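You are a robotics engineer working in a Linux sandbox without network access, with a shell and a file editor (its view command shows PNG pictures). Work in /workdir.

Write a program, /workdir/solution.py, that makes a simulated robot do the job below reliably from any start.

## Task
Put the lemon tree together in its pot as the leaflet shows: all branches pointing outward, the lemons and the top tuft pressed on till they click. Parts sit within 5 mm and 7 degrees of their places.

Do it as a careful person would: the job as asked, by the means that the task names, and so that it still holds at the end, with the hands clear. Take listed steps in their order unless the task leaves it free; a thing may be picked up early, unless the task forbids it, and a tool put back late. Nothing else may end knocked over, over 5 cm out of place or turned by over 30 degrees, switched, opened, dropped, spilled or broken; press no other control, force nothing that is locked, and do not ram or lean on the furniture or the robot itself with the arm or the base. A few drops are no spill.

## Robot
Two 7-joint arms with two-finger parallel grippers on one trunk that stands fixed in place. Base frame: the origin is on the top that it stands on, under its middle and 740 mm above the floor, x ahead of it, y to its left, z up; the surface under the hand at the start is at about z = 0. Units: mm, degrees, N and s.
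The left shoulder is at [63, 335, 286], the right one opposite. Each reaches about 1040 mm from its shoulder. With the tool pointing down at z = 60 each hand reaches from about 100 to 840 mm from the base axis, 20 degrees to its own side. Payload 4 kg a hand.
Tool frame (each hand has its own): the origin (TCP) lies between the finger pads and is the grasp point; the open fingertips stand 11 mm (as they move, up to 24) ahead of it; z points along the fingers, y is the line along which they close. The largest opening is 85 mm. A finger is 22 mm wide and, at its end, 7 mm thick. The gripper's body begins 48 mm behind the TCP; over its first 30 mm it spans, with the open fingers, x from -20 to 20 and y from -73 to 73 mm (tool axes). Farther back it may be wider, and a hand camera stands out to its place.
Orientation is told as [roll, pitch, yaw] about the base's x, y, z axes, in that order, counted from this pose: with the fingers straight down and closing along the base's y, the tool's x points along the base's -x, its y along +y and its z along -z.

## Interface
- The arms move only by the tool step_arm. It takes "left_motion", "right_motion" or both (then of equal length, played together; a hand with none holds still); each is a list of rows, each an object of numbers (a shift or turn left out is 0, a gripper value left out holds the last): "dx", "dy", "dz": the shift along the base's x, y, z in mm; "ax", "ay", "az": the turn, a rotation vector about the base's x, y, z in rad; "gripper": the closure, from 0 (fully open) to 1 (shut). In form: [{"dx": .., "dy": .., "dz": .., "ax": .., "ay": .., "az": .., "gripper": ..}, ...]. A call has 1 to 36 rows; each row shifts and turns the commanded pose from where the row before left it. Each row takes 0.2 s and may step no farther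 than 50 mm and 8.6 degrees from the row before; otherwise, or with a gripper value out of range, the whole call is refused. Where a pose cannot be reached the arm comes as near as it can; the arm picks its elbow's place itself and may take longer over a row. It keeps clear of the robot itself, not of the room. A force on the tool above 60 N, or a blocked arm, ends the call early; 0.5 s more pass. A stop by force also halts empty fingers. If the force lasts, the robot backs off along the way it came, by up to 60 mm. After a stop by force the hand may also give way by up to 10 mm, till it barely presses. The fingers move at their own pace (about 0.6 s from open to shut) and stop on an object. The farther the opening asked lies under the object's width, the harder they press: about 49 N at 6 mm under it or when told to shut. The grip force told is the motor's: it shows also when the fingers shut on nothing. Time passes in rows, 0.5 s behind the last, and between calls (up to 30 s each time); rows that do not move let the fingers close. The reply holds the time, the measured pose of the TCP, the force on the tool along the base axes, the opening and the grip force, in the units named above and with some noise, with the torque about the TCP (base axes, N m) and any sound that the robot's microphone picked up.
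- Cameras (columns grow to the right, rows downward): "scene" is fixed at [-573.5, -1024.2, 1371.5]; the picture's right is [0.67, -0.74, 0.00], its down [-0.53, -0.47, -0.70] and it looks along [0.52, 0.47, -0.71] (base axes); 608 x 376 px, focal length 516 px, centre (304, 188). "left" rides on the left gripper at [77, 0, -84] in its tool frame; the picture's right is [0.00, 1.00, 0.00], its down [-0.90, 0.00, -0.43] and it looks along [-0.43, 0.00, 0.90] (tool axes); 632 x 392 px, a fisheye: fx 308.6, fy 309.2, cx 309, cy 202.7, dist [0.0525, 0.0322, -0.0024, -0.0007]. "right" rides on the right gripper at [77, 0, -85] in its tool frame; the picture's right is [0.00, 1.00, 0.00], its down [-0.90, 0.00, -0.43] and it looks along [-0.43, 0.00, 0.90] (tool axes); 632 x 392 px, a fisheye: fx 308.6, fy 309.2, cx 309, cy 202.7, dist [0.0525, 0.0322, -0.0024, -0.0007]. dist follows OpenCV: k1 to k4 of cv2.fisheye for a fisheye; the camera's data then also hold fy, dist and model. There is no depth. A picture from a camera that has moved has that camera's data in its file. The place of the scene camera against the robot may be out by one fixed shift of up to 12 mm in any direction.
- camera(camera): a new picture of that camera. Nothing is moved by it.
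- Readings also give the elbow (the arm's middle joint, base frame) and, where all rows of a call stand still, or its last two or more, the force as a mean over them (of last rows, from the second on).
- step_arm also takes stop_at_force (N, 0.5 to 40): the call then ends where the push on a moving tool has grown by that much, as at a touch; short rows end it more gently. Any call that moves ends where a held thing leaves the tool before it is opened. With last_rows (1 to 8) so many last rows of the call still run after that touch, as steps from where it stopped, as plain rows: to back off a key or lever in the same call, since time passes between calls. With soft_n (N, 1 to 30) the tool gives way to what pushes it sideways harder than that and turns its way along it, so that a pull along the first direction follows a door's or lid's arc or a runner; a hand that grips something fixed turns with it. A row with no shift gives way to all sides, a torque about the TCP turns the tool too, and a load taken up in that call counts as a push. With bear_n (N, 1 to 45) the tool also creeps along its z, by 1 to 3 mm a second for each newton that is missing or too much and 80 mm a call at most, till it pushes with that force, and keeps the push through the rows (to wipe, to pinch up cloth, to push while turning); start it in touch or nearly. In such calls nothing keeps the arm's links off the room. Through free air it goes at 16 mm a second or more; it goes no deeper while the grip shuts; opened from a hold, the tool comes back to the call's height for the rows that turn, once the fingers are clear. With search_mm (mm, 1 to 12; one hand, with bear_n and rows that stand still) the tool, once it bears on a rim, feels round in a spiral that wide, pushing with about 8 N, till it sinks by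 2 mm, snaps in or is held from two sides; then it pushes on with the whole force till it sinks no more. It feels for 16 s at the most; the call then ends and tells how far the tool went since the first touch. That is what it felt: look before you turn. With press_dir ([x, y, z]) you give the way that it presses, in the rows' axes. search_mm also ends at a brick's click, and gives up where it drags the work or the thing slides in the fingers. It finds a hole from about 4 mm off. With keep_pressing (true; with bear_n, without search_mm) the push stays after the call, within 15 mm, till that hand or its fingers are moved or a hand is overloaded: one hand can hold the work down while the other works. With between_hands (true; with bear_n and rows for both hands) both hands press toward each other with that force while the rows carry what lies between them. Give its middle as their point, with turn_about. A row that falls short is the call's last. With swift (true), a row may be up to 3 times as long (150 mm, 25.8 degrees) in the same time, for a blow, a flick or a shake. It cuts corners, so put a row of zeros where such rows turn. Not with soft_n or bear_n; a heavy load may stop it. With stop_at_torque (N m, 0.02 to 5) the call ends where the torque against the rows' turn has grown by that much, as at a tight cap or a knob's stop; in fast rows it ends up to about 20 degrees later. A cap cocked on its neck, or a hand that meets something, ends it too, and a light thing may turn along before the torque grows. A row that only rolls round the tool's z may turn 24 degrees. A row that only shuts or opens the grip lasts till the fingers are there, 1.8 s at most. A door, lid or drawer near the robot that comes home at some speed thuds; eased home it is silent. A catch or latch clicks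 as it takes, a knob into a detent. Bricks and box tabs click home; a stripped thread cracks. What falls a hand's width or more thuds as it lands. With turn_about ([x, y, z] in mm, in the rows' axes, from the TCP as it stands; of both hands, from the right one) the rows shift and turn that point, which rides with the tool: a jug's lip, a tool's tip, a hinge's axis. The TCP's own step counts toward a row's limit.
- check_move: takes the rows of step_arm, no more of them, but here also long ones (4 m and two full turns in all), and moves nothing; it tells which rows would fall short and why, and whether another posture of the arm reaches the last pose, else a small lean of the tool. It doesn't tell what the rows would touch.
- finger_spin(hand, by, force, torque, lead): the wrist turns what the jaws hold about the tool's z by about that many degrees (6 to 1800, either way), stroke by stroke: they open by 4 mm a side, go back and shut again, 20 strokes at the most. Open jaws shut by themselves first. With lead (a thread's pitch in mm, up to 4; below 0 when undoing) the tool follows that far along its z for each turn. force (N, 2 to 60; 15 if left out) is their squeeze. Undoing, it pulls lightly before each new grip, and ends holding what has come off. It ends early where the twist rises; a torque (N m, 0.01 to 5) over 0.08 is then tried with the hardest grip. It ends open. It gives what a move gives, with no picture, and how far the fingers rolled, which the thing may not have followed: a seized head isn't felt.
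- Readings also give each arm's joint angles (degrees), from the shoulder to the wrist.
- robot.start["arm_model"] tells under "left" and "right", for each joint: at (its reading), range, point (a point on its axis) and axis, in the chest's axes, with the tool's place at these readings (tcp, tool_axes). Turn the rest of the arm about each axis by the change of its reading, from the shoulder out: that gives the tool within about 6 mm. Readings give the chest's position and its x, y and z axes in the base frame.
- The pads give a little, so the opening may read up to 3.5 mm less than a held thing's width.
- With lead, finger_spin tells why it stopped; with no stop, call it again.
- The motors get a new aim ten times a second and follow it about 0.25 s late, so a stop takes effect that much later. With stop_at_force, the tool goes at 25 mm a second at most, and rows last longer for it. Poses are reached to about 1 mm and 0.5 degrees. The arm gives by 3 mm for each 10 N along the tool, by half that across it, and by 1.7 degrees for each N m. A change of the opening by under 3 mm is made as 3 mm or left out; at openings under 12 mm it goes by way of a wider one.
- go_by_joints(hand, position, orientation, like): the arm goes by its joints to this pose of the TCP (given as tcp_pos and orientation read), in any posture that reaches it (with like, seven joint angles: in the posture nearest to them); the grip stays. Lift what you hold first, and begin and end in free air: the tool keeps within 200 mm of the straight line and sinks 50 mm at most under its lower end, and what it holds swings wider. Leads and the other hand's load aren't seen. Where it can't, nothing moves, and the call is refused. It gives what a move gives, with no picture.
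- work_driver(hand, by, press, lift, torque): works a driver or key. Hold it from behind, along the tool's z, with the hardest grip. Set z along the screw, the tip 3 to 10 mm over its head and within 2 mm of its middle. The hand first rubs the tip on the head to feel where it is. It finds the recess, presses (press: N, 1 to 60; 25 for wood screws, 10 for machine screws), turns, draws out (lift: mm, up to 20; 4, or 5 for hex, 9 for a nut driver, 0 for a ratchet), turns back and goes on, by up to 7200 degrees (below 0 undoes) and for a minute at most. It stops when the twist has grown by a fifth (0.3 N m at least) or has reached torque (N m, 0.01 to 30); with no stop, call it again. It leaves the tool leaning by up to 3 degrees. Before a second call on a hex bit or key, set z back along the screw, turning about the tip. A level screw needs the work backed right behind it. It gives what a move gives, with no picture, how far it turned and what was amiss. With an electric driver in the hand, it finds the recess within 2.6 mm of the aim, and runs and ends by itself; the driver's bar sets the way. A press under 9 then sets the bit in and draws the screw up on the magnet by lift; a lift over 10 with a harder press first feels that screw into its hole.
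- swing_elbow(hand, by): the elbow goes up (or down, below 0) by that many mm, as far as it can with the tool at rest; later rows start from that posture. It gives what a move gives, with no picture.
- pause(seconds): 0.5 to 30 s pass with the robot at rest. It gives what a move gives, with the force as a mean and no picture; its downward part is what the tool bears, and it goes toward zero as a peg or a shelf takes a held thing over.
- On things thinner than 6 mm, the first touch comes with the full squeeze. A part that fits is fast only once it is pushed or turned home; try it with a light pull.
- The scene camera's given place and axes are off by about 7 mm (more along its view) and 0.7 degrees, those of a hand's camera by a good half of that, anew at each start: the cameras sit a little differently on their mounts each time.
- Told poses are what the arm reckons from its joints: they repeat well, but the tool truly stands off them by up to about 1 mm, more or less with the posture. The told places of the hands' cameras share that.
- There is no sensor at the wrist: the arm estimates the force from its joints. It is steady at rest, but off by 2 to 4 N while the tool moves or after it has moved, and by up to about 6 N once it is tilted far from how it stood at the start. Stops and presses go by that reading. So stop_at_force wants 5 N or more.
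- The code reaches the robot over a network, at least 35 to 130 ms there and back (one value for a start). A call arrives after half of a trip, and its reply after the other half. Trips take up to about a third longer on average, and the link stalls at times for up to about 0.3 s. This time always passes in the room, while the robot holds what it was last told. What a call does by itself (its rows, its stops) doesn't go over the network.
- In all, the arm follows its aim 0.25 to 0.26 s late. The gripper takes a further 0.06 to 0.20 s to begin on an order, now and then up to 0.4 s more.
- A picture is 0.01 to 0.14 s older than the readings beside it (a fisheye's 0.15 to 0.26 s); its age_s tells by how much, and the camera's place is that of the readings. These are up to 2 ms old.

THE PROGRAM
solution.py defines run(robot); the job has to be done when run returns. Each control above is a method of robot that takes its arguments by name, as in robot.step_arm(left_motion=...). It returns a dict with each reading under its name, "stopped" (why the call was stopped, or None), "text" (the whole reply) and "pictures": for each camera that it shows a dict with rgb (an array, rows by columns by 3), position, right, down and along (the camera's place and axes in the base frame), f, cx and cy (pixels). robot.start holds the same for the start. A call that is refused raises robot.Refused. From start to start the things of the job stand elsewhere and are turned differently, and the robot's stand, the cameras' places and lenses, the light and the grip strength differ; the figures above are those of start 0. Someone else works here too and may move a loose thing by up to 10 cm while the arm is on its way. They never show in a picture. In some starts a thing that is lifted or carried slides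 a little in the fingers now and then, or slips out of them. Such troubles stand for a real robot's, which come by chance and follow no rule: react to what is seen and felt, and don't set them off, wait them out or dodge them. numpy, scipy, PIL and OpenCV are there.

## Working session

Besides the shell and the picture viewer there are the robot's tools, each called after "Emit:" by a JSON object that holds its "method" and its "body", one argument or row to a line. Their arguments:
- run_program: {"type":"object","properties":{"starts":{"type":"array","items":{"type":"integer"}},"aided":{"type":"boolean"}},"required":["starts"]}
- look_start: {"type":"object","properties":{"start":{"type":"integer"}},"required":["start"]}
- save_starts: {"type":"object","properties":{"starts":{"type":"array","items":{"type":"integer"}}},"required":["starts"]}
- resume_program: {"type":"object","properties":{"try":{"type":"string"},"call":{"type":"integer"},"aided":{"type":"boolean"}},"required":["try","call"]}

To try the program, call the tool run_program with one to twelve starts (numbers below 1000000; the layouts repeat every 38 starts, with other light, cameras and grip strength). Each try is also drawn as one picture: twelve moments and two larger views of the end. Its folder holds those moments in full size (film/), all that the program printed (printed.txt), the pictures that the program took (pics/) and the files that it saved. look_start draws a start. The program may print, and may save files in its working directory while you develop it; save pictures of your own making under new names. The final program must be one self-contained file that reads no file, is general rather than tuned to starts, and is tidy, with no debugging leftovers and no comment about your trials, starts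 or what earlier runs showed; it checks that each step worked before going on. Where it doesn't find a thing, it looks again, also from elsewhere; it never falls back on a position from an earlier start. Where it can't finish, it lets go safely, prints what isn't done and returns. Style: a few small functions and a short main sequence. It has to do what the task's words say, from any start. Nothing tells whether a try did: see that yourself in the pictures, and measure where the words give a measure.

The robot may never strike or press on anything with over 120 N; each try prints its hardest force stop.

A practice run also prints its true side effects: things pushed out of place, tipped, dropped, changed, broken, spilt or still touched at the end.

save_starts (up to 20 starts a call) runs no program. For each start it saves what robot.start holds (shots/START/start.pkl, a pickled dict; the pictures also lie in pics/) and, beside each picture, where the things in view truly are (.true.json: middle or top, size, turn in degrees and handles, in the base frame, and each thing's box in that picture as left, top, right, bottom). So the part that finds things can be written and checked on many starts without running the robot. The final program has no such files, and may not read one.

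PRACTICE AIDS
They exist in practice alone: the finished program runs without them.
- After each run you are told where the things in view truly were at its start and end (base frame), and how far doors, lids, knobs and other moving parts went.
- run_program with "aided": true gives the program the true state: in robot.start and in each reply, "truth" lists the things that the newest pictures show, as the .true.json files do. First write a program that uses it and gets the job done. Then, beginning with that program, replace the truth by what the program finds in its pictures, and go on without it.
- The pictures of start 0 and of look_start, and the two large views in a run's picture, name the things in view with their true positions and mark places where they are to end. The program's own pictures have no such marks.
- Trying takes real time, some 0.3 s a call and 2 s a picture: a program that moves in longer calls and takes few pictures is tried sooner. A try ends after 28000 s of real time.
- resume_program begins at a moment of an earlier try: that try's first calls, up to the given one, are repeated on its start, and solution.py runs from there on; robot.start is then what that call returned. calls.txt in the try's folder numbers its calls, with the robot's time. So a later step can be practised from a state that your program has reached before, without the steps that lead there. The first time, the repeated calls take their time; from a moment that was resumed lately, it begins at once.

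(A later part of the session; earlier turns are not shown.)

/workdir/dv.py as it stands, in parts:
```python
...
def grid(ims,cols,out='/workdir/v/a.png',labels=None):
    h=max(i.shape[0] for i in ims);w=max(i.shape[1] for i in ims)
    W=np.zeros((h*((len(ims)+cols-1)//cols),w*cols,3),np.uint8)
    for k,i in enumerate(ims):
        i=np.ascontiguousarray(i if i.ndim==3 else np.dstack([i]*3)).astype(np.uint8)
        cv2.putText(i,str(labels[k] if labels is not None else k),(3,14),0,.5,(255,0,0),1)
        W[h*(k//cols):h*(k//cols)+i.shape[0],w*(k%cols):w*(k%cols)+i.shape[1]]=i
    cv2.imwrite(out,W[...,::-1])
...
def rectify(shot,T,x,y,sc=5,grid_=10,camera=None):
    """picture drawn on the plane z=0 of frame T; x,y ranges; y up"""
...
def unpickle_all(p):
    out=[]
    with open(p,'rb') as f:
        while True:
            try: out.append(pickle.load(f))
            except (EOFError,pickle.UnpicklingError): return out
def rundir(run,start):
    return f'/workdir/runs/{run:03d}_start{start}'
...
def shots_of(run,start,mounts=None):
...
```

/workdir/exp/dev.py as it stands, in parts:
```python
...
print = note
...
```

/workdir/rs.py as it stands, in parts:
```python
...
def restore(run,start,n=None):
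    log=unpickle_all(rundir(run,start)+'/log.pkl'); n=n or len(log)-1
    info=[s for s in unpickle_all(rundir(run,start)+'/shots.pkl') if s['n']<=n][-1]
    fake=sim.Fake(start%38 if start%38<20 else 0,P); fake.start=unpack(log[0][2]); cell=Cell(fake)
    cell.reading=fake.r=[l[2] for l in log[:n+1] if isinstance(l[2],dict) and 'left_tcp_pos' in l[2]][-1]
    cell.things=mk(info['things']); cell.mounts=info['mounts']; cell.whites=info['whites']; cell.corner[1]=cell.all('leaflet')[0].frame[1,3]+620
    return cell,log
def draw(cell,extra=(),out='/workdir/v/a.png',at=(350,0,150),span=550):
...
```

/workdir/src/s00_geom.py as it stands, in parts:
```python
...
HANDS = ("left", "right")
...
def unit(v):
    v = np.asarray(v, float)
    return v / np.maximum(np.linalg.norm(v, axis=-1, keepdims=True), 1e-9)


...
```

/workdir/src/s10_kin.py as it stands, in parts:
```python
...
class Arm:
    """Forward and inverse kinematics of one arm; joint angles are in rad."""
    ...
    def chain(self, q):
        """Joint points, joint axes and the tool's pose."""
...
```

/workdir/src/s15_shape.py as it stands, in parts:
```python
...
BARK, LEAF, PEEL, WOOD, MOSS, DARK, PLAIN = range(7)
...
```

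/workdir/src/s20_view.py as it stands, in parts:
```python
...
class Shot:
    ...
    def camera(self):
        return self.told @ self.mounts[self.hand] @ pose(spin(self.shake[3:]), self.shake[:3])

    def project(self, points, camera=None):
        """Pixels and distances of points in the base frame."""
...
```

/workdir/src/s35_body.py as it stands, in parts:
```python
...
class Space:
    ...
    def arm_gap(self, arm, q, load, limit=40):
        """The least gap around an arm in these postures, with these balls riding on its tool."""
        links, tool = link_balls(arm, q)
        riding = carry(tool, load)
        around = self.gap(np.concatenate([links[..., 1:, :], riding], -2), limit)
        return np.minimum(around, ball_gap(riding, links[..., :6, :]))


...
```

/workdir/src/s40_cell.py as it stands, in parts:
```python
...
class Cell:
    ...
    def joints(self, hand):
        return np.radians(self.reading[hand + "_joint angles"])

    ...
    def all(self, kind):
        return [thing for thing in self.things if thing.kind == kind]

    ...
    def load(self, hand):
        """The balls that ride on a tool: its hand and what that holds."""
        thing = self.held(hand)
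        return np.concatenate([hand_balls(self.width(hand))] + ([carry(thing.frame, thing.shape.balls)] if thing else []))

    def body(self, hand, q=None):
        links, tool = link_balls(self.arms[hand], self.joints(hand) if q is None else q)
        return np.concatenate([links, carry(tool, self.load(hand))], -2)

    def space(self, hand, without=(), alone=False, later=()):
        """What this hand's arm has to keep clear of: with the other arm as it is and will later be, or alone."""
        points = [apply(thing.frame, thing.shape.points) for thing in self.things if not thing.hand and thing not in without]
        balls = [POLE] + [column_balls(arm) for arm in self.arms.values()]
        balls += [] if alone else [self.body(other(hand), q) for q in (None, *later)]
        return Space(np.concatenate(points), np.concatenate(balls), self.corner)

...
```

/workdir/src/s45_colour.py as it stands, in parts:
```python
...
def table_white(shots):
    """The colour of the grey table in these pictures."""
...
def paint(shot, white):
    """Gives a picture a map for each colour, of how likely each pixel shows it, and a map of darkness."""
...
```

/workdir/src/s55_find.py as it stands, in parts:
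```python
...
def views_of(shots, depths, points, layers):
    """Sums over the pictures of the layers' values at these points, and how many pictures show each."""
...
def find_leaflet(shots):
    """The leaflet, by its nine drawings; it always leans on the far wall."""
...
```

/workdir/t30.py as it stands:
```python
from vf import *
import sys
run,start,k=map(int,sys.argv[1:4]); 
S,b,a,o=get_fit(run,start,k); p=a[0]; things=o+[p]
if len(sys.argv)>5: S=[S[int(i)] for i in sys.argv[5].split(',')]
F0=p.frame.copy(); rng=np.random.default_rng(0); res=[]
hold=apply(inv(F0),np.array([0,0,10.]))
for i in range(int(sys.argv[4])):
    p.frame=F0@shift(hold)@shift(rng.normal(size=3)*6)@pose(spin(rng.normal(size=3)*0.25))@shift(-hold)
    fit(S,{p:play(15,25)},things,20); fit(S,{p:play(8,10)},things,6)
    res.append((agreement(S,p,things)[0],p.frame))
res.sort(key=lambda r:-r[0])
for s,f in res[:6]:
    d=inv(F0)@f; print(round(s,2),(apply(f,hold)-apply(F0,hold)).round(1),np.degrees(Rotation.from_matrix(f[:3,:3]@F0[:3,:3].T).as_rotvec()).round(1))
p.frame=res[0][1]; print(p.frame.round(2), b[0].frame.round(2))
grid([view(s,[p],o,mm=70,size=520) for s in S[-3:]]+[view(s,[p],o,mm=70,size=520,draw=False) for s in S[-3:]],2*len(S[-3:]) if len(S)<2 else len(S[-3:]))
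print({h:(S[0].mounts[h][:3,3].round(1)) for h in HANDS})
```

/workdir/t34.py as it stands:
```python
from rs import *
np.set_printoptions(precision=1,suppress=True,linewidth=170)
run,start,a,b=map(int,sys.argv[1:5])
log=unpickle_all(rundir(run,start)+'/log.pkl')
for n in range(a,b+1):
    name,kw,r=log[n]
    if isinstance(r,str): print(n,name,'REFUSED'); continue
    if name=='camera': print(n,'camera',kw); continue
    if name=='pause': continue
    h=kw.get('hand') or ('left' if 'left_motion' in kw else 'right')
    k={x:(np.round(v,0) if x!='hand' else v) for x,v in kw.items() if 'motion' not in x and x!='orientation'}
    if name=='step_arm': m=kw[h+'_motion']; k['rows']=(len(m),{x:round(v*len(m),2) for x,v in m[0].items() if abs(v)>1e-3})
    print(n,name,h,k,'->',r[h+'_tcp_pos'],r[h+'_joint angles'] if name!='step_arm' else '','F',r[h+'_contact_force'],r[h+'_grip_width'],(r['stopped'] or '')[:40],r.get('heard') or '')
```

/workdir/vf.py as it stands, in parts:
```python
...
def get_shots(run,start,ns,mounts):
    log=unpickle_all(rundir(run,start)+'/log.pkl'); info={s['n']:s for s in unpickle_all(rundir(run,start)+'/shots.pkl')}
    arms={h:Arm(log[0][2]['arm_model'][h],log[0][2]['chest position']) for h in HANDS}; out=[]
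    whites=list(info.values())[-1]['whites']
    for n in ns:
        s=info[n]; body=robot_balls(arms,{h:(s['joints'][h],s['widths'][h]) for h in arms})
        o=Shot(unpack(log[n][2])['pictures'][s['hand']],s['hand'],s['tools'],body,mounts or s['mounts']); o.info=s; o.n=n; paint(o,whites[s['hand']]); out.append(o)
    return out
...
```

```bash
cd /workdir; export OMP_NUM_THREADS=1 OPENBLAS_NUM_THREADS=1; cat > t36.py <<'E'
from rs import *
np.set_printoptions(precision=1,suppress=True,linewidth=170)
cell,log=restore(11,13,795); arm=cell.arms['left']
print(log[796][2]['text'][:900]); print(log[796][2]['t']-log[795][2]['t'], log[795][2]['t']-log[794][2]['t'])
a=cell.joints('left'); b=np.radians(log[796][1]['like']); sp=cell.space('left'); load=cell.load('left')
for q in np.linspace(a,b,11):
    B=cell.body('left',q); print(arm.chain(q)[2][:3,3],arm.chain(q)[2][:3,2].round(2),'gap',sp.arm_gap(arm,q[None],load,100),'maxx',(B[:,0]+B[:,3]).max().round())
q=np.radians(log[796][2]['left_joint angles']); B=cell.body('left',q); print(sp.arm_gap(arm,q[None],load,100),(B[:,0]+B[:,3]).max(), cell.all('leaflet')[0].frame[:3,3], cell.all('pot')[0].frame[:3,3])
print([ (t['name'],t['centre'],t['size']) for t in log[0][2]['truth'] if 'leaflet' in t['name'] or 'pot' in t['name']])
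draw(cell,[B,cell.body('left',b)],at=(450,100,250),span=450)
E
python3 t36.py; ls runs/011_start13 runs/011_start13/film
```

```text
t: 1290.2
left_tcp_pos: [712.0, 35.4, 304.0]
left_orientation: [-12.6, 39.7, 103.2]
left_contact_force: [1.7, -0.2, 3.3]
left_moment: [0.17, 0.4, -0.15]
left_grip_width: 25.5
left_grasp_force: 0.0
left_joint angles: [12.4, 37.0, -0.4, 68.8, -37.7, 49.1, 78.5]
left_elbow: [309.1, 281.0, 622.0]
right_tcp_pos: [280.8, -418.7, 440.1]
right_orientation: [-0.1, 0.1, 29.9]
right_contact_force: [-0.2, 0.7, -1.0]
right_moment: [-0.17, 0.01, -0.07]
right_grip_width: 85.3
right_grasp_force: 0.0
right_joint angles: [-21.7, -10.0, 0.2, 90.9, 0.2, 99.0, -128.1]
right_elbow: [-9.9, -308.0, 700.2]
chest position: [0.2, 0.1, 286.0]
chest axes: [[1.0, -0.0001, 0.0], [0.0001, 1.0, 0.0], [0.0, 0.0, 1.0]]
stops so far: 1, the hardest at 60 N
stopped (left hand): the force on the tool passed its limit at 60 N (the readings are from after the stop); the commanded pose is now the measured one
4.5 5.7000000000000455
[529.1 378.3 263.2] [ 0.2 -0.6 -0.8] gap [49.8] maxx 588.0
[562.  354.7 263.5] [ 0.2 -0.6 -0.8] gap [49.8] maxx 633.0
[593.9 325.6 265.2] [ 0.2 -0.6 -0.8] gap [49.8] maxx 673.0
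[623.9 291.  268.3] [ 0.2 -0.5 -0.8] gap [49.8] maxx 705.0
[651.1 251.  272.8] [ 0.2 -0.5 -0.8] gap [49.2] maxx 728.0
[674.7 205.9 278.6] [ 0.2 -0.5 -0.8] gap [44.4] maxx 742.0
[694.  156.  285.9] [ 0.2 -0.5 -0.8] gap [48.4] maxx 747.0
[708.  101.8 294.5] [ 0.3 -0.5 -0.8] gap [44.1] maxx 751.0
[716.2  43.8 304.4] [ 0.3 -0.6 -0.8] gap [33.3] maxx 762.0
[717.8 -17.1 315.7] [ 0.3 -0.6 -0.8] gap [32.5] maxx 762.0
[712.3 -80.2 328.2] [ 0.3 -0.6 -0.7] gap [39.5] maxx 755.0
[44.5] 750.4823069914934 [  0. 488.   0.] [312.5 302.3  -0.4]
[('painted pot', [312.0, 303.0, 40.0], [134.0, 131.0, 79.0])]
runs/011_start13:
calls.txt
film
film.png
fits.pkl
log.pkl
notes.txt
pics
printed.txt
shots.pkl
solution.py
states.pkl

runs/011_start13/film:
00_0s.png
01_48s.png
02_91s.png
03_184s.png
04_302s.png
05_463s.png
06_639s.png
07_873s.png
08_1077s.png
09_1326s.png
10_1555s.png
11_1817s.png
```

View /workdir/v/a.png

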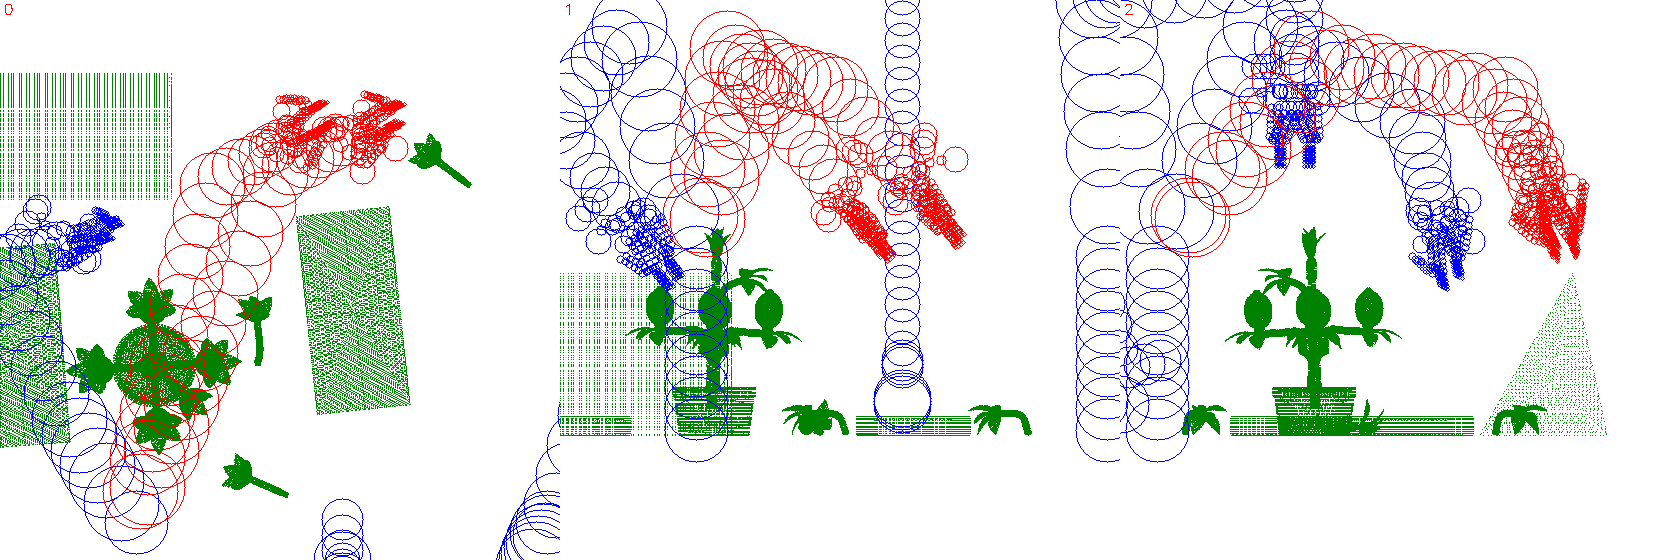

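```bash
cd /workdir; export OMP_NUM_THREADS=1 OPENBLAS_NUM_THREADS=1; cat > t37.py <<'E'
from rs import *
info=unpickle_all(rundir(11,13)+'/shots.pkl')
ns=[s['n'] for s in info]; 
log=unpickle_all(rundir(11,13)+'/log.pkl'); best=[]
for n in ns:
    p=log[n][2]['pictures']; p=list(p.values())[0]; d=np.array([770,30,350.])-p['position']; best.append((unit(d)@p['along'],n,np.linalg.norm(d)))
best=sorted(best,reverse=True)[:5]; print(best)
S=get_shots(11,13,[b[1] for b in best],None); ims=[]
for s in S:
    im=s.rgb.copy()
    for x,c in ((760,(255,0,0)),(795,(0,0,255))):
        P=np.array([[x,y,z] for y in range(-400,500,100) for z in (0,100,200,300,400,500)],float)
        for u in s.project(P)[0]: cv2.circle(im,tuple(np.round(u).astype(int)),2,c,-1)
    ims.append(im)
sc=cv2.imread('runs/011_start13/film/09_1326s.png')[...,::-1]; ims.append(cv2.resize(sc,(632,392)))
grid(ims,3)
E
python3 t37.py
```

```text
[(np.float64(0.8813266040973965), 752, np.float64(715.2960855477961)), (np.float64(0.8812670343599677), 780, np.float64(715.2960855477961)), (np.float64(0.8812670343599677), 772, np.float64(715.2960855477961)), (np.float64(0.8812670343599677), 765, np.float64(715.2960855477961)), (np.float64(0.8812670343599677), 760, np.float64(715.2960855477961))]
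```

View /workdir/v/a.png

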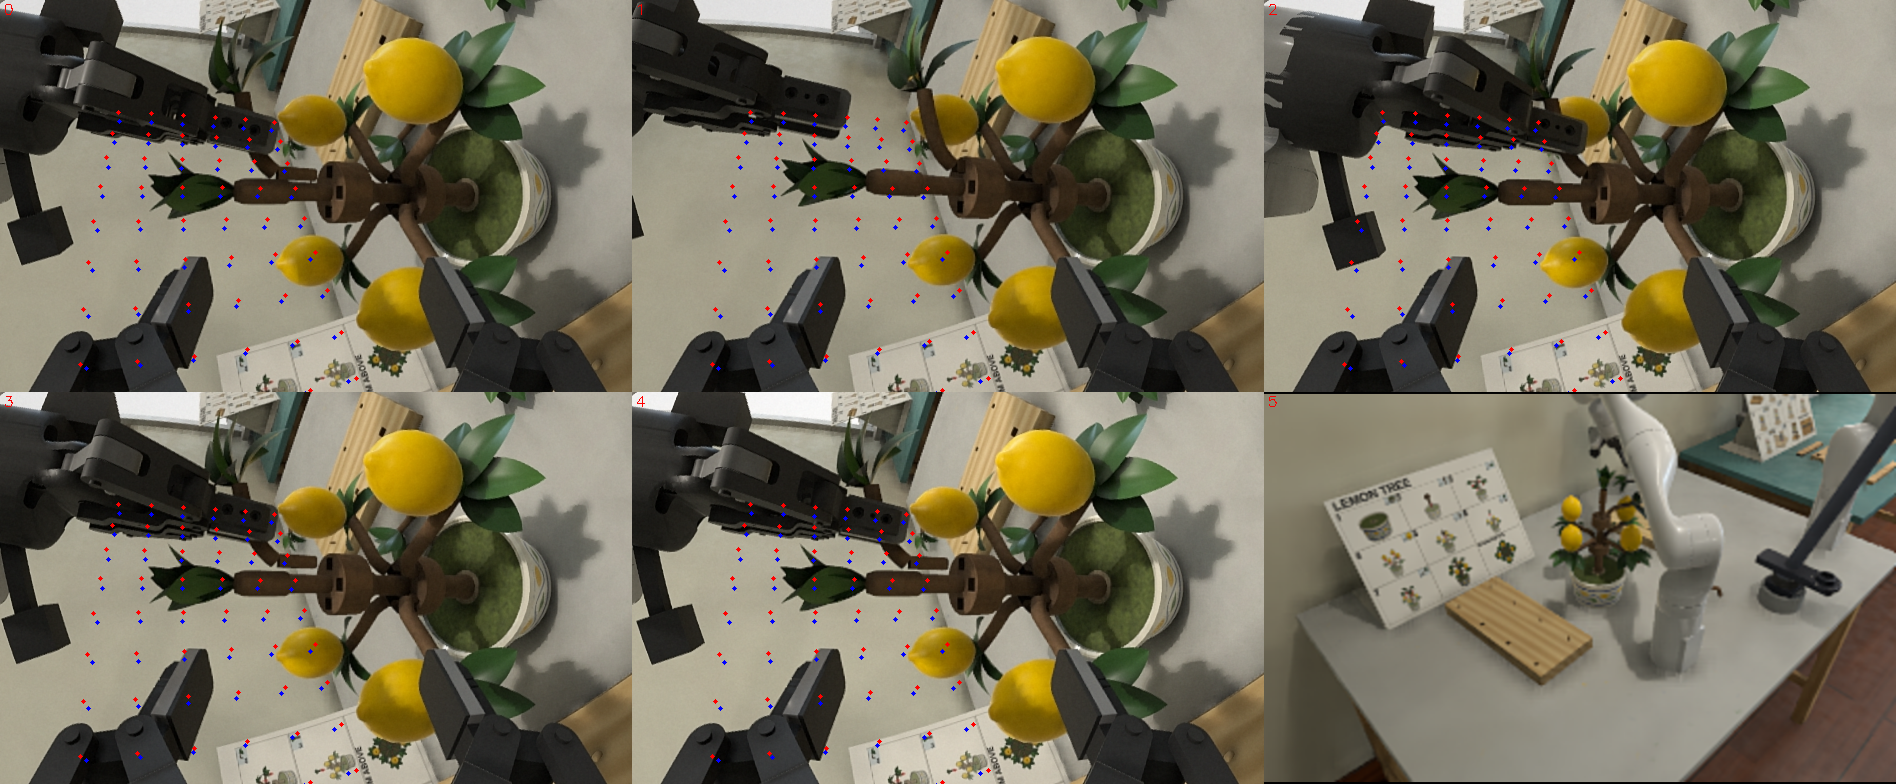

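```bash
cd /workdir; export OMP_NUM_THREADS=1 OPENBLAS_NUM_THREADS=1; cat > t38.py <<'E'
from rs import *
np.set_printoptions(precision=1,suppress=True,linewidth=170)
rows=[]
for start in (0,2,6,9,11,13):
    log=unpickle_all(rundir(11,start)+'/log.pkl'); prev=log[0][2]; prevn=0
    arms={h:Arm(prev['arm_model'][h],prev['chest position']) for h in HANDS}
    for n,(name,kw,r) in enumerate(log):
        if isinstance(r,str) or 'left_tcp_pos' not in r: continue
        if name=='go_by_joints' and prevn==n-1 and log[n-1][0]=='go_by_joints':
            h=kw['hand']; a=np.array(prev[h+'_joint angles']); b=np.array(r[h+'_joint angles'])
            P=arms[h].chain(np.radians(np.linspace(a,b,30)))[2][:,:3,3]
            rows.append((start,n,r['t']-prev['t'],abs(b-a).max(),np.linalg.norm(np.diff(P,axis=0),axis=1).sum(),abs(b-kw['like']).max()))
        prev=r; prevn=n
    del log
R=np.array(rows); print(len(R))
A=np.c_[np.ones(len(R)),R[:,3]]; c=np.linalg.lstsq(A,R[:,2],rcond=None)[0]; e=R[:,2]-A@c; print(c,np.percentile(e,[0,1,10,50,90,99,100]))
print(np.c_[R,e][np.argsort(-e)[:14]]); print(np.percentile(R[:,5],[50,90,99,100]))
import matplotlib; matplotlib.use('Agg'); import matplotlib.pyplot as plt
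plt.figure(figsize=(8,5)); plt.scatter(R[:,3],R[:,2],c=R[:,4],s=8); plt.colorbar(); plt.savefig('v/a.png')
E
python3 t38.py; grep -n "" runs/011_start13/calls.txt | sed -n 794,799p | cut -c1-250; python3 - <<'E'
import json,glob
for k in (0,13):
    for f in glob.glob(f'/workdir/shots/{k}/pics/*scene*.true.json'):
        d=json.load(open(f)); L=d if isinstance(d,list) else d.get('things',d)
        print(k,sorted({t['name'] for t in L}))
E
```

```text
808
[1. 0.] [-0.7 -0.6 -0.4 -0.2  0.5  3.   7.7]
[[   0.  1051.    10.6   38.   121.7    1.7    7.7]
 [   0.   945.     9.5   16.8  210.4    2.3    7.7]
 [  13.   797.     8.1   38.8  271.3    2.8    5.2]
 [  11.   961.    10.9   95.6  519.8    1.7    5.2]
 [   0.   621.     8.9   61.9  541.5    0.9    4.9]
 [   0.   864.    11.1  117.3  329.     0.6    4.3]
 [   0.  1009.     6.9   40.9  213.5    0.6    3.9]
 [   2.   936.     4.9    9.   128.6    0.5    3.5]
 [   2.   502.     4.7   14.6  129.8    1.1    3. ]
 [   9.   949.     4.9   21.7  236.8    1.5    2.9]
 [  11.   698.     5.6   37.5  301.8    0.9    2.8]
 [  13.   794.     4.6   17.7   57.1    1.8    2.8]
 [   0.  1193.     4.9   23.9  318.     0.2    2.7]
 [   9.   911.     7.4   89.3  197.3    0.6    2. ]]
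[ 1.   2.8  6.8 24.6]
794:794 1305.4 s go_by_joints
795:795 1309.2 s go_by_joints
796:796 1310.2 s pause
797:797 1310.3 s camera
798:798 1313.7 s step_arm
799:799 1317.5 s go_by_joints
0 ['blossom sprig', 'imitation lemon', 'leaf tuft', 'long branch', 'painted pot', 'thick trunk', 'thin trunk']
13 ['blossom sprig', 'imitation lemon', 'leaf tuft', 'long branch', 'painted pot', 'thick trunk', 'thin trunk']Traceback (most recent call last):
  File "/workdir/t38.py", line 18, in <module>
    import matplotlib; matplotlib.use('Agg'); import matplotlib.pyplot as plt
    ^^^^^^^^^^^^^^^^^
ModuleNotFoundError: No module named 'matplotlib'
```

```bash
cd /workdir; export OMP_NUM_THREADS=1 OPENBLAS_NUM_THREADS=1; cat > t37.py <<'E'
from rs import *
ims=[]
for start in (13,0):
    info=unpickle_all(rundir(11,start)+'/shots.pkl'); mounts=info[-1]['mounts']
    log=unpickle_all(rundir(11,start)+'/log.pkl'); best=[]
    for s in info:
        n=s['n']; p=list(log[n][2]['pictures'].values())[0]
        for y in (-200,-100,0):
            d=np.array([780,y,0.])-p['position']; 
            if unit(d)@p['along']>0.8: best.append((np.linalg.norm(d)-.5*p['position'][0],n))
    ns=list(dict.fromkeys(b[1] for b in sorted(best)))[:3]; del log
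    for s in get_shots(11,start,ns,mounts):
        im=np.clip(255*(s.rgb/255.)**.7,0,255).astype(np.uint8); print(start,s.n,s.camera[:3,3].round())
        for x,c in ((750,(255,0,0)),(775,(0,160,0)),(800,(0,0,255))):
            P=np.array([[x,y,0] for y in range(-600,700,25)],float)
            for u in s.project(P)[0]: cv2.circle(im,tuple(np.round(u).astype(int)),1,c,-1)
        ims.append(im)
grid(ims,3)
E
python3 t37.py
```

```text
13 791 [ 563. -225.  167.]
13 804 [ 557. -210.  174.]
13 661 [417. -51. 218.]
0 617 [ 529. -310.  184.]
0 626 [ 612. -361.  155.]
0 748 [ 512. -510.  161.]
```

View /workdir/v/a.png

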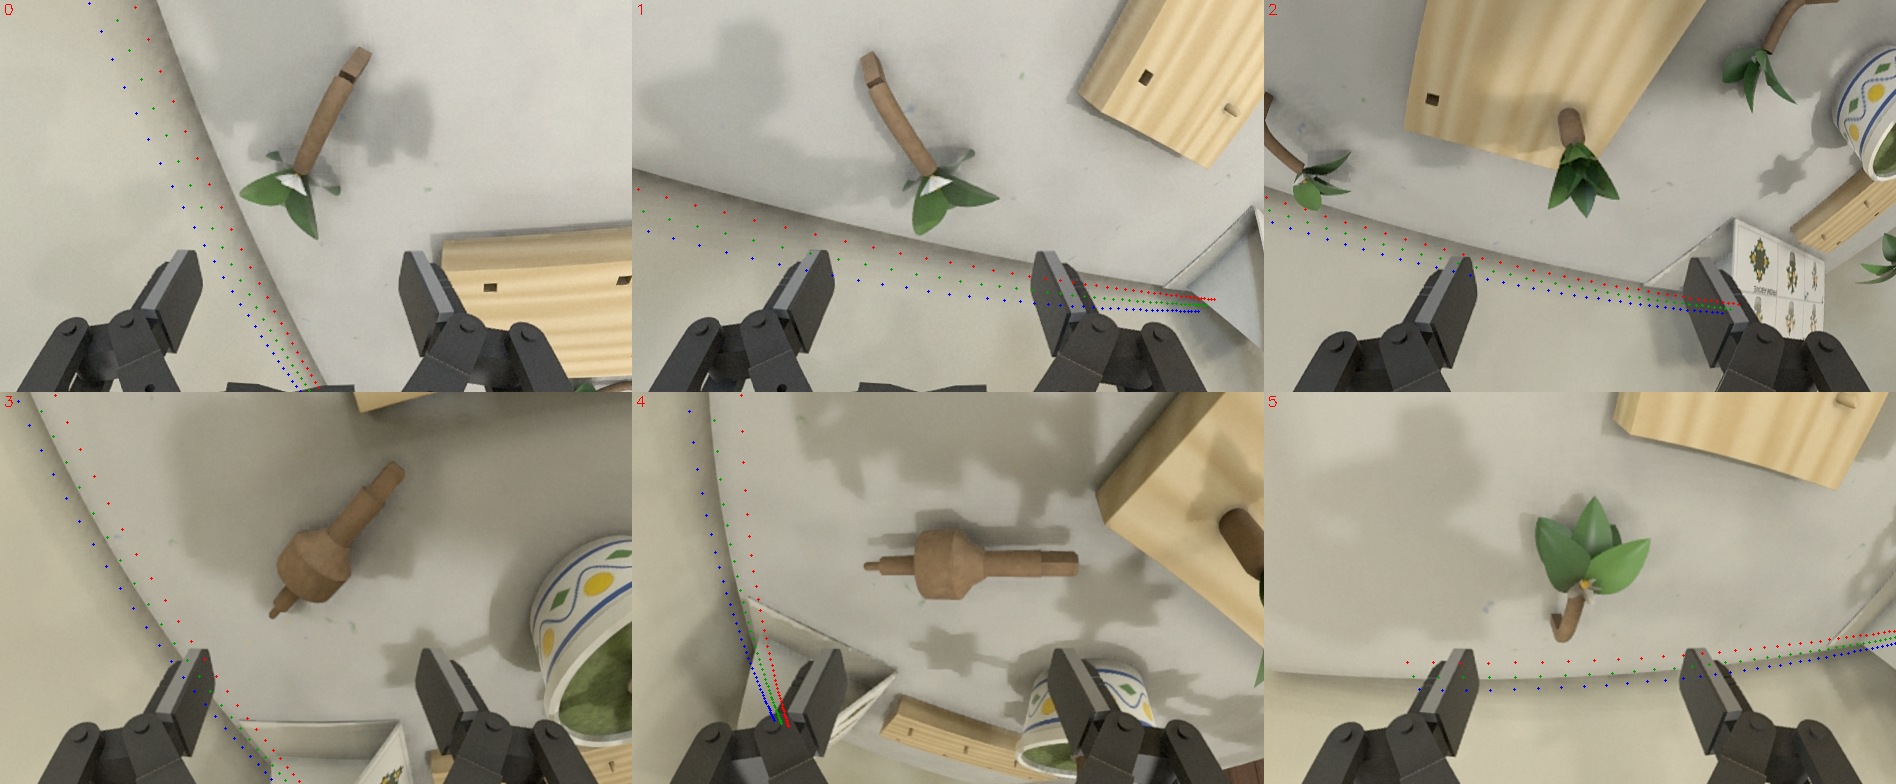

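```bash
cd /workdir; export OMP_NUM_THREADS=1 OPENBLAS_NUM_THREADS=1
ls runs | sed 's/_start/ /' | awk '{a[$1]=a[$1]" "$2} END{for(k in a) print k,a[k]}' | sort; cat t5.py; cat dv.py; sed -n 110,204p src/s55_find.py; cat src/s45_colour.py | cut -c1-160
```

```text
002  0
003  0
004  0
005  1 11 13 15 18 19 2 3 4 6 7 9
006  0 11 7 9
007  0 11 7 9
008  0 11 7 9
009  0 7 9
010  0
011  0 11 13 2 6 9
from dv import *
from s55_find import *
import time
STARTS=[1,2,3,4,6,7,9,11,13,15,18,19]
NAME={'painted pot':'pot','long branch':'branch','blossom sprig':'sprig','imitation lemon':'lemon','leaf tuft':'tuft','lemon board':'rack','sprig board':'rack'}
def centre(t):
    P=t.shape.points; return apply(t.frame,(P.min(0)+P.max(0))/2)
def compare(things,truth,lim=7):
    out=[]
    for t in truth:
        k=NAME.get(t['name'],t['name']); c=[x for x in things if x.kind==k]
        if k=='rack': continue
        if not c: out.append(f'MISSING {k} {t["centre"]}'); continue
        x=min(c,key=lambda x:np.linalg.norm(centre(x)-t['centre'])); d=centre(x)-t['centre']; tilt=np.degrees(np.arccos(np.clip(x.frame[2,2],-1,1)))
        if np.linalg.norm(d)>30: out.append(f'MISSING {k} {t["centre"][:2]}')
        elif np.linalg.norm(d)>lim+3*(k=='tuft') or abs(tilt-t['tilt'])>6: out.append(f'{k} {t["centre"]} d={d.round()} tilt {tilt:.0f}/{t["tilt"]} gain {getattr(x,"gain",0):.2f}')
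    return out
def overlay(shot,things,sc=1):
    im=cv2.resize(np.clip(255*(shot.rgb/255)**.8,0,255).astype(np.uint8),None,fx=sc,fy=sc,interpolation=cv2.INTER_CUBIC); depth=depth_map(shot,things)
    for t in things:
        if not len(t.shape.edges): continue
        P,N,L,C=outline(shot,t.shape,t.placed(shot.tools),shot.camera,depth)
        for u,k in zip((shot.project(P)[0]+.5)*sc-.5,C):
            cv2.circle(im,tuple(np.round(u*16).astype(int)),8,[(0,255,255),(255,0,255),(0,0,255),(0,0,255),0,(255,255,0)][k],-1,cv2.LINE_AA,4)
    return im
def detect(S,n=12):
    for h in HANDS:
        w=table_white([s for s in S[:n] if s.hand==h])
        for s in S:
            if s.hand==h: paint(s,w)
    S=S[:n]; T=[time.process_time()]
    things=[find_leaflet(S)]; things+=find_racks(S,things); T.append(time.process_time())
    things.append(find_pot(S,things)); T.append(time.process_time())
    rng=np.random.default_rng(0)
    things+=find_parts(S,things,['lemon']*4,rng); T.append(time.process_time())
    fit(S,{t:play((5,5,0),(0,0,5)) for t in things[1:]},things,4,mount=play(3,.3))
    things+=find_parts(S,things,[k for k,n in KIT.items() if k!='lemon' for _ in range(n)],rng); T.append(time.process_time())
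    miss=[k for k,n in KIT.items() for _ in range(n-sum(t.kind==k for t in things))]
    if miss: things+=find_parts(S,things,miss,rng)
    T.append(time.process_time())
    for t in things[4:]: t.gain=agreement(S,t,things)[0]
    return things,np.diff(T)
if __name__=='__main__':
    for k in map(int,sys.argv[1:]):
        S=shots_of(5,k); things,T=detect(S)
        print(k,'leaflet',things[0].frame[1,3],'time',T,'n',len(things)-4,[f'{t.kind[:3]}{t.gain:.2f}' for t in things[4:] if t.gain<.82],*compare(things,truth_of(S)),sep='  ')
        pickle.dump([(t.kind,t.frame,t.pinned) for t in things],open(f'tmp/det{k}.pkl','wb'))
    grid([overlay(S[i],things,1.4) for i in (0,5,8,10)],2)
import pickle, numpy as np, cv2, sys
sys.path.insert(0,'/workdir/src')
np.set_printoptions(precision=2,suppress=True,linewidth=170)
def grid(ims,cols,out='/workdir/v/a.png',labels=None):
    h=max(i.shape[0] for i in ims);w=max(i.shape[1] for i in ims)
    W=np.zeros((h*((len(ims)+cols-1)//cols),w*cols,3),np.uint8)
    for k,i in enumerate(ims):
        i=np.ascontiguousarray(i if i.ndim==3 else np.dstack([i]*3)).astype(np.uint8)
        cv2.putText(i,str(labels[k] if labels is not None else k),(3,14),0,.5,(255,0,0),1)
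        W[h*(k//cols):h*(k//cols)+i.shape[0],w*(k%cols):w*(k%cols)+i.shape[1]]=i
    cv2.imwrite(out,W[...,::-1])
def crop(rgb,c=(309,203),r=(100,100),sc=2):
    M=np.array([[1/sc,0,c[0]-r[0]],[0,1/sc,c[1]-r[1]]],float)
    return cv2.warpAffine(rgb,M,(int(2*r[0]*sc),int(2*r[1]*sc)),flags=cv2.INTER_CUBIC|cv2.WARP_INVERSE_MAP)
def rectify(shot,T,x,y,sc=5,grid_=10,camera=None):
    """picture drawn on the plane z=0 of frame T; x,y ranges; y up"""
    from s00_geom import apply
    xs=np.arange(x[0],x[1],1/sc); ys=np.arange(y[1],y[0],-1/sc)
    P=np.stack(np.broadcast_arrays(xs[None],ys[:,None],0),-1)
    px,_=shot.project(P@T[:3,:3].T+T[:3,3],camera)
    im=cv2.remap(shot.rgb,px.astype(np.float32),None,cv2.INTER_CUBIC)
    im=np.clip(255*(np.clip(im,0,255)/255)**.75,0,255).astype(np.uint8)
    if grid_:
        o=im.copy()
        for gx in np.arange(np.ceil(x[0]/grid_)*grid_,x[1],grid_):
            u=int(round((gx-x[0])*sc)); cv2.line(o,(u,0),(u,im.shape[0]),(0,255,255),1); cv2.putText(im,str(int(gx)),(u-8,im.shape[0]-4),0,.35,(255,0,0))
        for gy in np.arange(np.ceil(y[0]/grid_)*grid_,y[1],grid_):
            v=int(round((y[1]-gy)*sc)); cv2.line(o,(0,v),(im.shape[1],v),(0,255,255),1); cv2.putText(im,str(int(gy)),(2,v+4),0,.35,(255,0,0))
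        im=(im*.75+o*.25).astype(np.uint8)
    return im
def load(run,mounts=None):
    from s20_view import Shot
    import glob
    S=pickle.load(open(glob.glob(f'/workdir/runs/{run:03d}_*/shots.pkl')[0],'rb'))
    mounts=mounts or {h:np.eye(4) for h in ('left','right')}
    out=[]
    for s in S:
        o=Shot(s['pic'],s['hand'],s['tools'],s['width'],mounts); o.tag=s['tag']; o.truth=s.get('truth'); out.append(o)
    return out
def loadpic(path,mounts):
    import json
    from s20_view import Shot
    p=json.load(open(path+'.json')); p['rgb']=cv2.imread(path+'.png')[...,::-1].copy()
    return Shot(p,'left' if 'left' in path else 'right',{},{},mounts)

def unpickle_all(p):
    out=[]
    with open(p,'rb') as f:
        while True:
            try: out.append(pickle.load(f))
            except (EOFError,pickle.UnpicklingError): return out
def rundir(run,start):
    return f'/workdir/runs/{run:03d}_start{start}'
def unpack(r):
    if isinstance(r,dict) and r.get('pictures'):
        r=dict(r,pictures={k:dict(p,rgb=cv2.imdecode(p['rgb'],1)) for k,p in r['pictures'].items()})
    return r
def shots_of(run,start,mounts=None):
    from s20_view import Shot
    from s35_body import robot_balls,Arm
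    log=unpickle_all(rundir(run,start)+'/log.pkl'); out=[]
    arms={h:Arm(log[0][2]['arm_model'][h],log[0][2]['chest position']) for h in ('left','right')}
    mounts=mounts or {h:np.eye(4) for h in ('left','right')}
    for s in unpickle_all(rundir(run,start)+'/shots.pkl'):
        body=robot_balls(arms,{h:(s['joints'][h],s.get('widths',{}).get(h,85)) for h in arms})
        o=Shot(unpack(log[s['n']][2])['pictures'][s['hand']],s['hand'],s['tools'],body,mounts); o.info=s; out.append(o)
    return out
def truth_of(shots):
    T={}
    for s in shots:
        for t in s.info['truth'] or []: T[(t['name'],tuple(t['centre']))]=t
    return list(T.values())

def climb(evidence, shape, frames, pivot, scale, rng):
    """Shakes these poses, ever more gently, into better agreement with the evidence."""
    for size in 0.8 ** np.arange(9):
        changes = rng.normal(size=(len(frames), 24, 6)) * scale * size
        changes[:, 0] = 0
        middles = apply(frames, pivot)[:, None]
        tries = pose(spin(changes[..., 3:]), middles + changes[..., :3]) @ shift(-middles) @ frames[:, None]
        frames = tries[np.arange(len(frames)), np.argmax(evidence.score(shape, tries), 1)]
    return frames


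def distinct(kind, frames, pivot, mm, turned):
    """These poses without the ones that are close to an earlier one."""
    axes = [0, 2] if kind in ("branch", "sprig") else [] if kind == "lemon" else [2]
    keys = np.c_[apply(frames, pivot) / mm, frames[:, :3, axes].reshape(len(frames), -1) / turned]
    keep = np.ones(len(frames), bool)
    for i, key in enumerate(keys):
        if keep[i]:
            keep[i + 1:] &= abs(keys[i + 1:] - key).max(1) > 1
    return frames[keep]


def guesses(evidence, kind, pinned, rng):
    """Poses at which the evidence speaks for a part: standing on a rack's pin, or lying anyhow."""
    shape = SHAPES[kind]
    core = np.concatenate(shape.cores[min(shape.cores)])
    pivot = core[np.argmin(np.linalg.norm(core - core.mean(0), axis=1))]
    frames = [np.zeros((0, 4, 4))]
    for peak in evidence.peaks(min(shape.cores), 400):
        tries = (shift([*peak[:2], 30]) @ turn(Z, np.arange(0, 120, 15)) if pinned
                 else pose(Rotation.random(1000, rng).as_matrix(), peak) @ shift(-pivot))
        scores = evidence.score(shape, tries)
        best = np.argsort(-scores)[:1 if pinned else 4]
        frames.append(tries[best[scores[best] > 0.12]])
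    frames = np.concatenate(frames)
    if len(frames):
        frames = distinct(kind, frames[np.argsort(-evidence.score(shape, frames))], pivot, 12, 0.45)[:400]
        frames = climb(evidence, shape, frames, pivot, play((4, 4, 0), (0, 0, 9)) if pinned else play(4, 12), rng)
        scores = evidence.score(shape, frames)
        frames = distinct(kind, frames[np.argsort(-scores)], pivot, 14, 0.5)[:(scores > 0.2).sum()]
    return frames[:120]


def loose_play(thing):
    return play((5, 5, 0.2), (0.1, 0.1, 15)) if thing.pinned else play(5, 12)


class Offer:
    """A guess at a part, with the cells that it covers in each picture and how well they have its colours."""

    def __init__(self, part, shots, depths, fitted=False):
        self.part, self.fitted, self.prints = part, fitted, {}
        points = apply(part.frame, part.shape.points[::1 if fitted else 2])
        colours = part.shape.colours[::1 if fitted else 2]
        for shot, depth in zip(shots, depths):
            if shot.inside(shot.project(points[::40])[0]).any():
                pixels, dist = shot.project(points)
                seen = visible(shot, pixels, dist, depth, 3) & (colours < DARK)
                cells = np.ravel_multi_index(cells_of(shot, pixels[seen]), depth.shape)
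                likely = shot.cell_maps.reshape(-1, depth.size)[colours[seen], cells]
                order = np.argsort(-likely)
                cells, first = np.unique(cells[order], return_index=True)
                self.prints[shot] = cells, likely[order][first]

    def gain(self, free):
        return sum((likely - 0.4) @ free[shot][cells] for shot, (cells, likely) in self.prints.items())

    def area(self):
        return 1 + sum(len(cells) for cells, _ in self.prints.values())

    def promise(self, free):
        return self.gain(free) * (1.1 if self.part.pinned else 1) + (0 if self.fitted else 0.12 * self.area())


def find_parts(shots, things, kinds, rng, box=None):
    """Those of the wanted parts that the pictures show besides the known things; the best explanations come first."""
    depths = [open_view(shot, things) for shot in shots]
    evidence = Evidence(shots, depths, *(box or table_of(things)))
    offers = [Offer(Thing(kind, frame, pinned), shots, depths) for kind in dict.fromkeys(kinds)
              for pinned in {False, kind in ("lemon", "tuft")} for frame in guesses(evidence, kind, pinned, rng)]
    free, found, kinds = {shot: np.ones(depths[0].size, bool) for shot in shots}, [], list(kinds)
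    while offers:
        offer = max(offers, key=lambda entry: entry.promise(free))
        offers.remove(offer)
        if not offer.fitted:
            fit(list(offer.prints), {offer.part: loose_play(offer.part)}, things + found)
            offers.append(Offer(offer.part, shots, depths, True))
        elif offer.gain(free) > 0.1 * offer.area():
            found.append(offer.part)
            kinds.remove(offer.part.kind)
            for shot, (cells, _) in offer.prints.items():
                free[shot][cells] = False
        offers = [entry for entry in offers if entry.part.kind in kinds and entry.gain(free) > -0.03 * entry.area()]
    return found
from s40_cell import *


# ---------------------------------------------------------------- colours

# Log odds, as quadratic forms in a pixel's hue and brightness beside the table's.
COLOUR_MODEL = [[0.3, 7.2, -1.3, -3.5, 3.2, -3.4, 1.1, 1.0, -3.0, -2.3],      # bark
                [1.1, -5.3, -0.5, -2.3, 2.4, -1.1, 0.8, 2.4, 0.5, -0.2],      # leaf
                [-0.9, -2.3, 1.5, 4.0, 1.1, -0.2, -1.0, 2.3, 0.6, -0.2],      # peel
                [0.0, 4.2, 4.6, 2.5, -9.9, 8.4, 4.1, -0.6, -0.8, 0.7],        # rack wood
                [-4.4, -2.3, 7.2, -2.6, -6.6, -5.8, -2.3, -0.2, -2.4, -3.1],  # moss
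                [6.4, -2.4, -2.6, 1.6, -5.2, 1.1, -0.4, 2.6, 1.4, 2.9],       # white, grey and black
                [-1.7, 7.8, -4.8, 0.1, 9.3, -2.1, -4.5, -6.6, 3.3, 0.8],      # red floor boards
                [-0.8, -7.0, -4.1, 0.3, 5.7, 3.1, 2.2, -1.0, 0.3, 1.3]]       # teal paint


def table_white(shots):
    """The colour of the grey table in these pictures."""
    pixels = []
    for shot in shots:
        ground = shot.ground(CELL)
        middle = (abs(ground[..., :2] - (280, 20)) < (280, 400)).all(-1) & (shot.robot_depth > 5e3)
        pixels.append(shot.rgb[::CELL, ::CELL][middle])
    pixels = np.concatenate(pixels).astype(float)
    tint = np.ptp(np.log(pixels + 4), axis=1)
    pixels = pixels[tint < np.median(tint) + 0.03]
    return np.median(pixels[pixels.sum(1) > np.median(pixels.sum(1))], 0)


def paint(shot, white):
    """Gives a picture a map for each colour, of how likely each pixel shows it, and a map of darkness."""
    red, green, blue = np.log(cv2.GaussianBlur(np.float32(shot.rgb), (0, 0), 0.7) / np.float32(white) + 0.04).transpose(2, 0, 1)
    light = (red + green + blue) / 3
    terms = itertools.combinations_with_replacement([light * 0 + 1, 4 * (red - green), 4 * np.minimum(green - blue, 1.5), light], 2)
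    odds = np.tensordot(np.float32(COLOUR_MODEL), np.array([a * b for a, b in terms]), 1)
    odds = np.exp(odds - odds.max(0))
    maps = np.r_[odds[:DARK] / odds.sum(0), -1.2 * light[None]]
    shot.maps = np.clip((maps + 0.6) * SHADES, 0, 255).astype(np.uint8)
    shot.cell_maps = np.array([cv2.blur(layer, (CELL, CELL))[::CELL, ::CELL] for layer in maps])
```

```bash
cd /workdir; export OMP_NUM_THREADS=1 OPENBLAS_NUM_THREADS=1; cat > t39.py <<'E'
from vf import *
def leaf2(shots):
    places = np.stack(np.meshgrid(np.arange(-140.0, 141, 5), np.arange(-100, 700, 5), 0), -1).reshape(-1, 3)
    y, rise, aside, above = np.meshgrid((-135, 0, 135), (52, 140, 228), (0, -42, 42), (-10, 0, 10), indexing="ij")
    points = np.stack([578 + (rise + above) / 2, y + aside, (rise + above) * 0.866], -1) + places.reshape(-1, 1, 1, 1, 1, 3)
    sums, counts = views_of(shots, [shot.robot_depth for shot in shots], points, lambda shot: shot.cell_maps[DARK])
    dark = sums.sum(-1) / np.maximum(counts.sum(-1), 1)
    paper = dark[..., 1:].max(-1)
    contrast = (np.clip(dark[..., 0] - paper, -0.1, 0.3) - np.clip(paper - 0.1, 0, 0.2)) * counts.any(-1).all(-1)
    sc=ndimage.uniform_filter(contrast.sum((1, 2)).reshape(160,-1),3).ravel(); i=np.argmax(sc)
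    far=np.linalg.norm(places-places[i],axis=1)>40
    return places[i][:2],round(float(sc[i]),2),round(float(sc[far].max()),2)
ims=[];labs=[]
for run,starts in ((5,[1,2,3,4,6,7,9,11,13,15,18,19]),(11,[0,2,6,9,11,13])):
  for k in starts:
    if run==5:
        S=shots_of(5,k)[:12]
        for h in HANDS:
            w=table_white([s for s in S if s.hand==h])
            for s in S:
                if s.hand==h: paint(s,w)
        r=leaf2(S); print(k,r,find_leaflet(S).frame[1,3])
    else:
        info=unpickle_all(rundir(run,k)+'/shots.pkl'); S=get_shots(run,k,[s['n'] for s in info[2:19]],{h:np.eye(4) for h in HANDS})
        r=leaf2(S); print(k,'two',leaf2(S[:2]),'all',r,find_leaflet(S[:2]).frame[1,3])
    y0=r[0][1]-330
    s=max(S,key=lambda s:unit(np.array([760,y0,0])-s.camera[:3,3])@s.camera[:3,2]-np.linalg.norm(np.array([760,y0,0])-s.camera[:3,3])/1500)
    im=rectify(s,np.eye(4),(620,900),(y0-100,y0+160),1,0); u=int(778+r[0][0]-620); im[::6,u]=(255,0,0); ims.append(im); labs.append(f'{k} {r[0][0]}')
grid(ims,6,labels=labs)
E
python3 t39.py
```

```text
1 (array([-10., 185.]), 2.4, 1.61) 184.0
2 (array([-10., 455.]), 1.75, 0.64) 456.0
3 (array([ -5., 300.]), 2.0, 0.65) 304.0
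4 (array([-20.,  70.]), 2.7, 1.91) 64.0
6 (array([ -5., 185.]), 2.35, 1.92) 188.0
7 (array([-20., 495.]), 2.38, 1.12) 496.0
9 (array([-45., 495.]), 1.95, 0.99) 452.0
11 (array([-5., 75.]), 2.65, 1.52) 76.0
13 (array([-45., 525.]), 2.28, 1.34) 552.0
15 (array([-25., 185.]), 2.17, 1.27) 180.0
18 (array([-30., 530.]), 2.26, 1.17) 536.0
19 (array([-15., 470.]), 2.18, 1.66) 472.0
0 two (array([-10., 165.]), 2.67, 1.75) all (array([-15., 165.]), 2.67, 1.74) 168.0
2 two (array([-20., 460.]), 2.64, 1.55) all (array([-20., 460.]), 2.69, 1.62) 464.0
6 two (array([-15., 190.]), 2.68, 1.75) all (array([-10., 190.]), 2.67, 1.64) 188.0
9 two (array([-45., 490.]), 2.56, 1.46) all (array([-45., 495.]), 2.58, 1.14) 588.0
11 two (array([ 5., 75.]), 2.52, 1.78) all (array([-10.,  75.]), 2.69, 1.47) 80.0
13 two (array([-55., 515.]), 2.68, 1.51) all (array([-60., 510.]), 2.66, 1.82) 488.0
```

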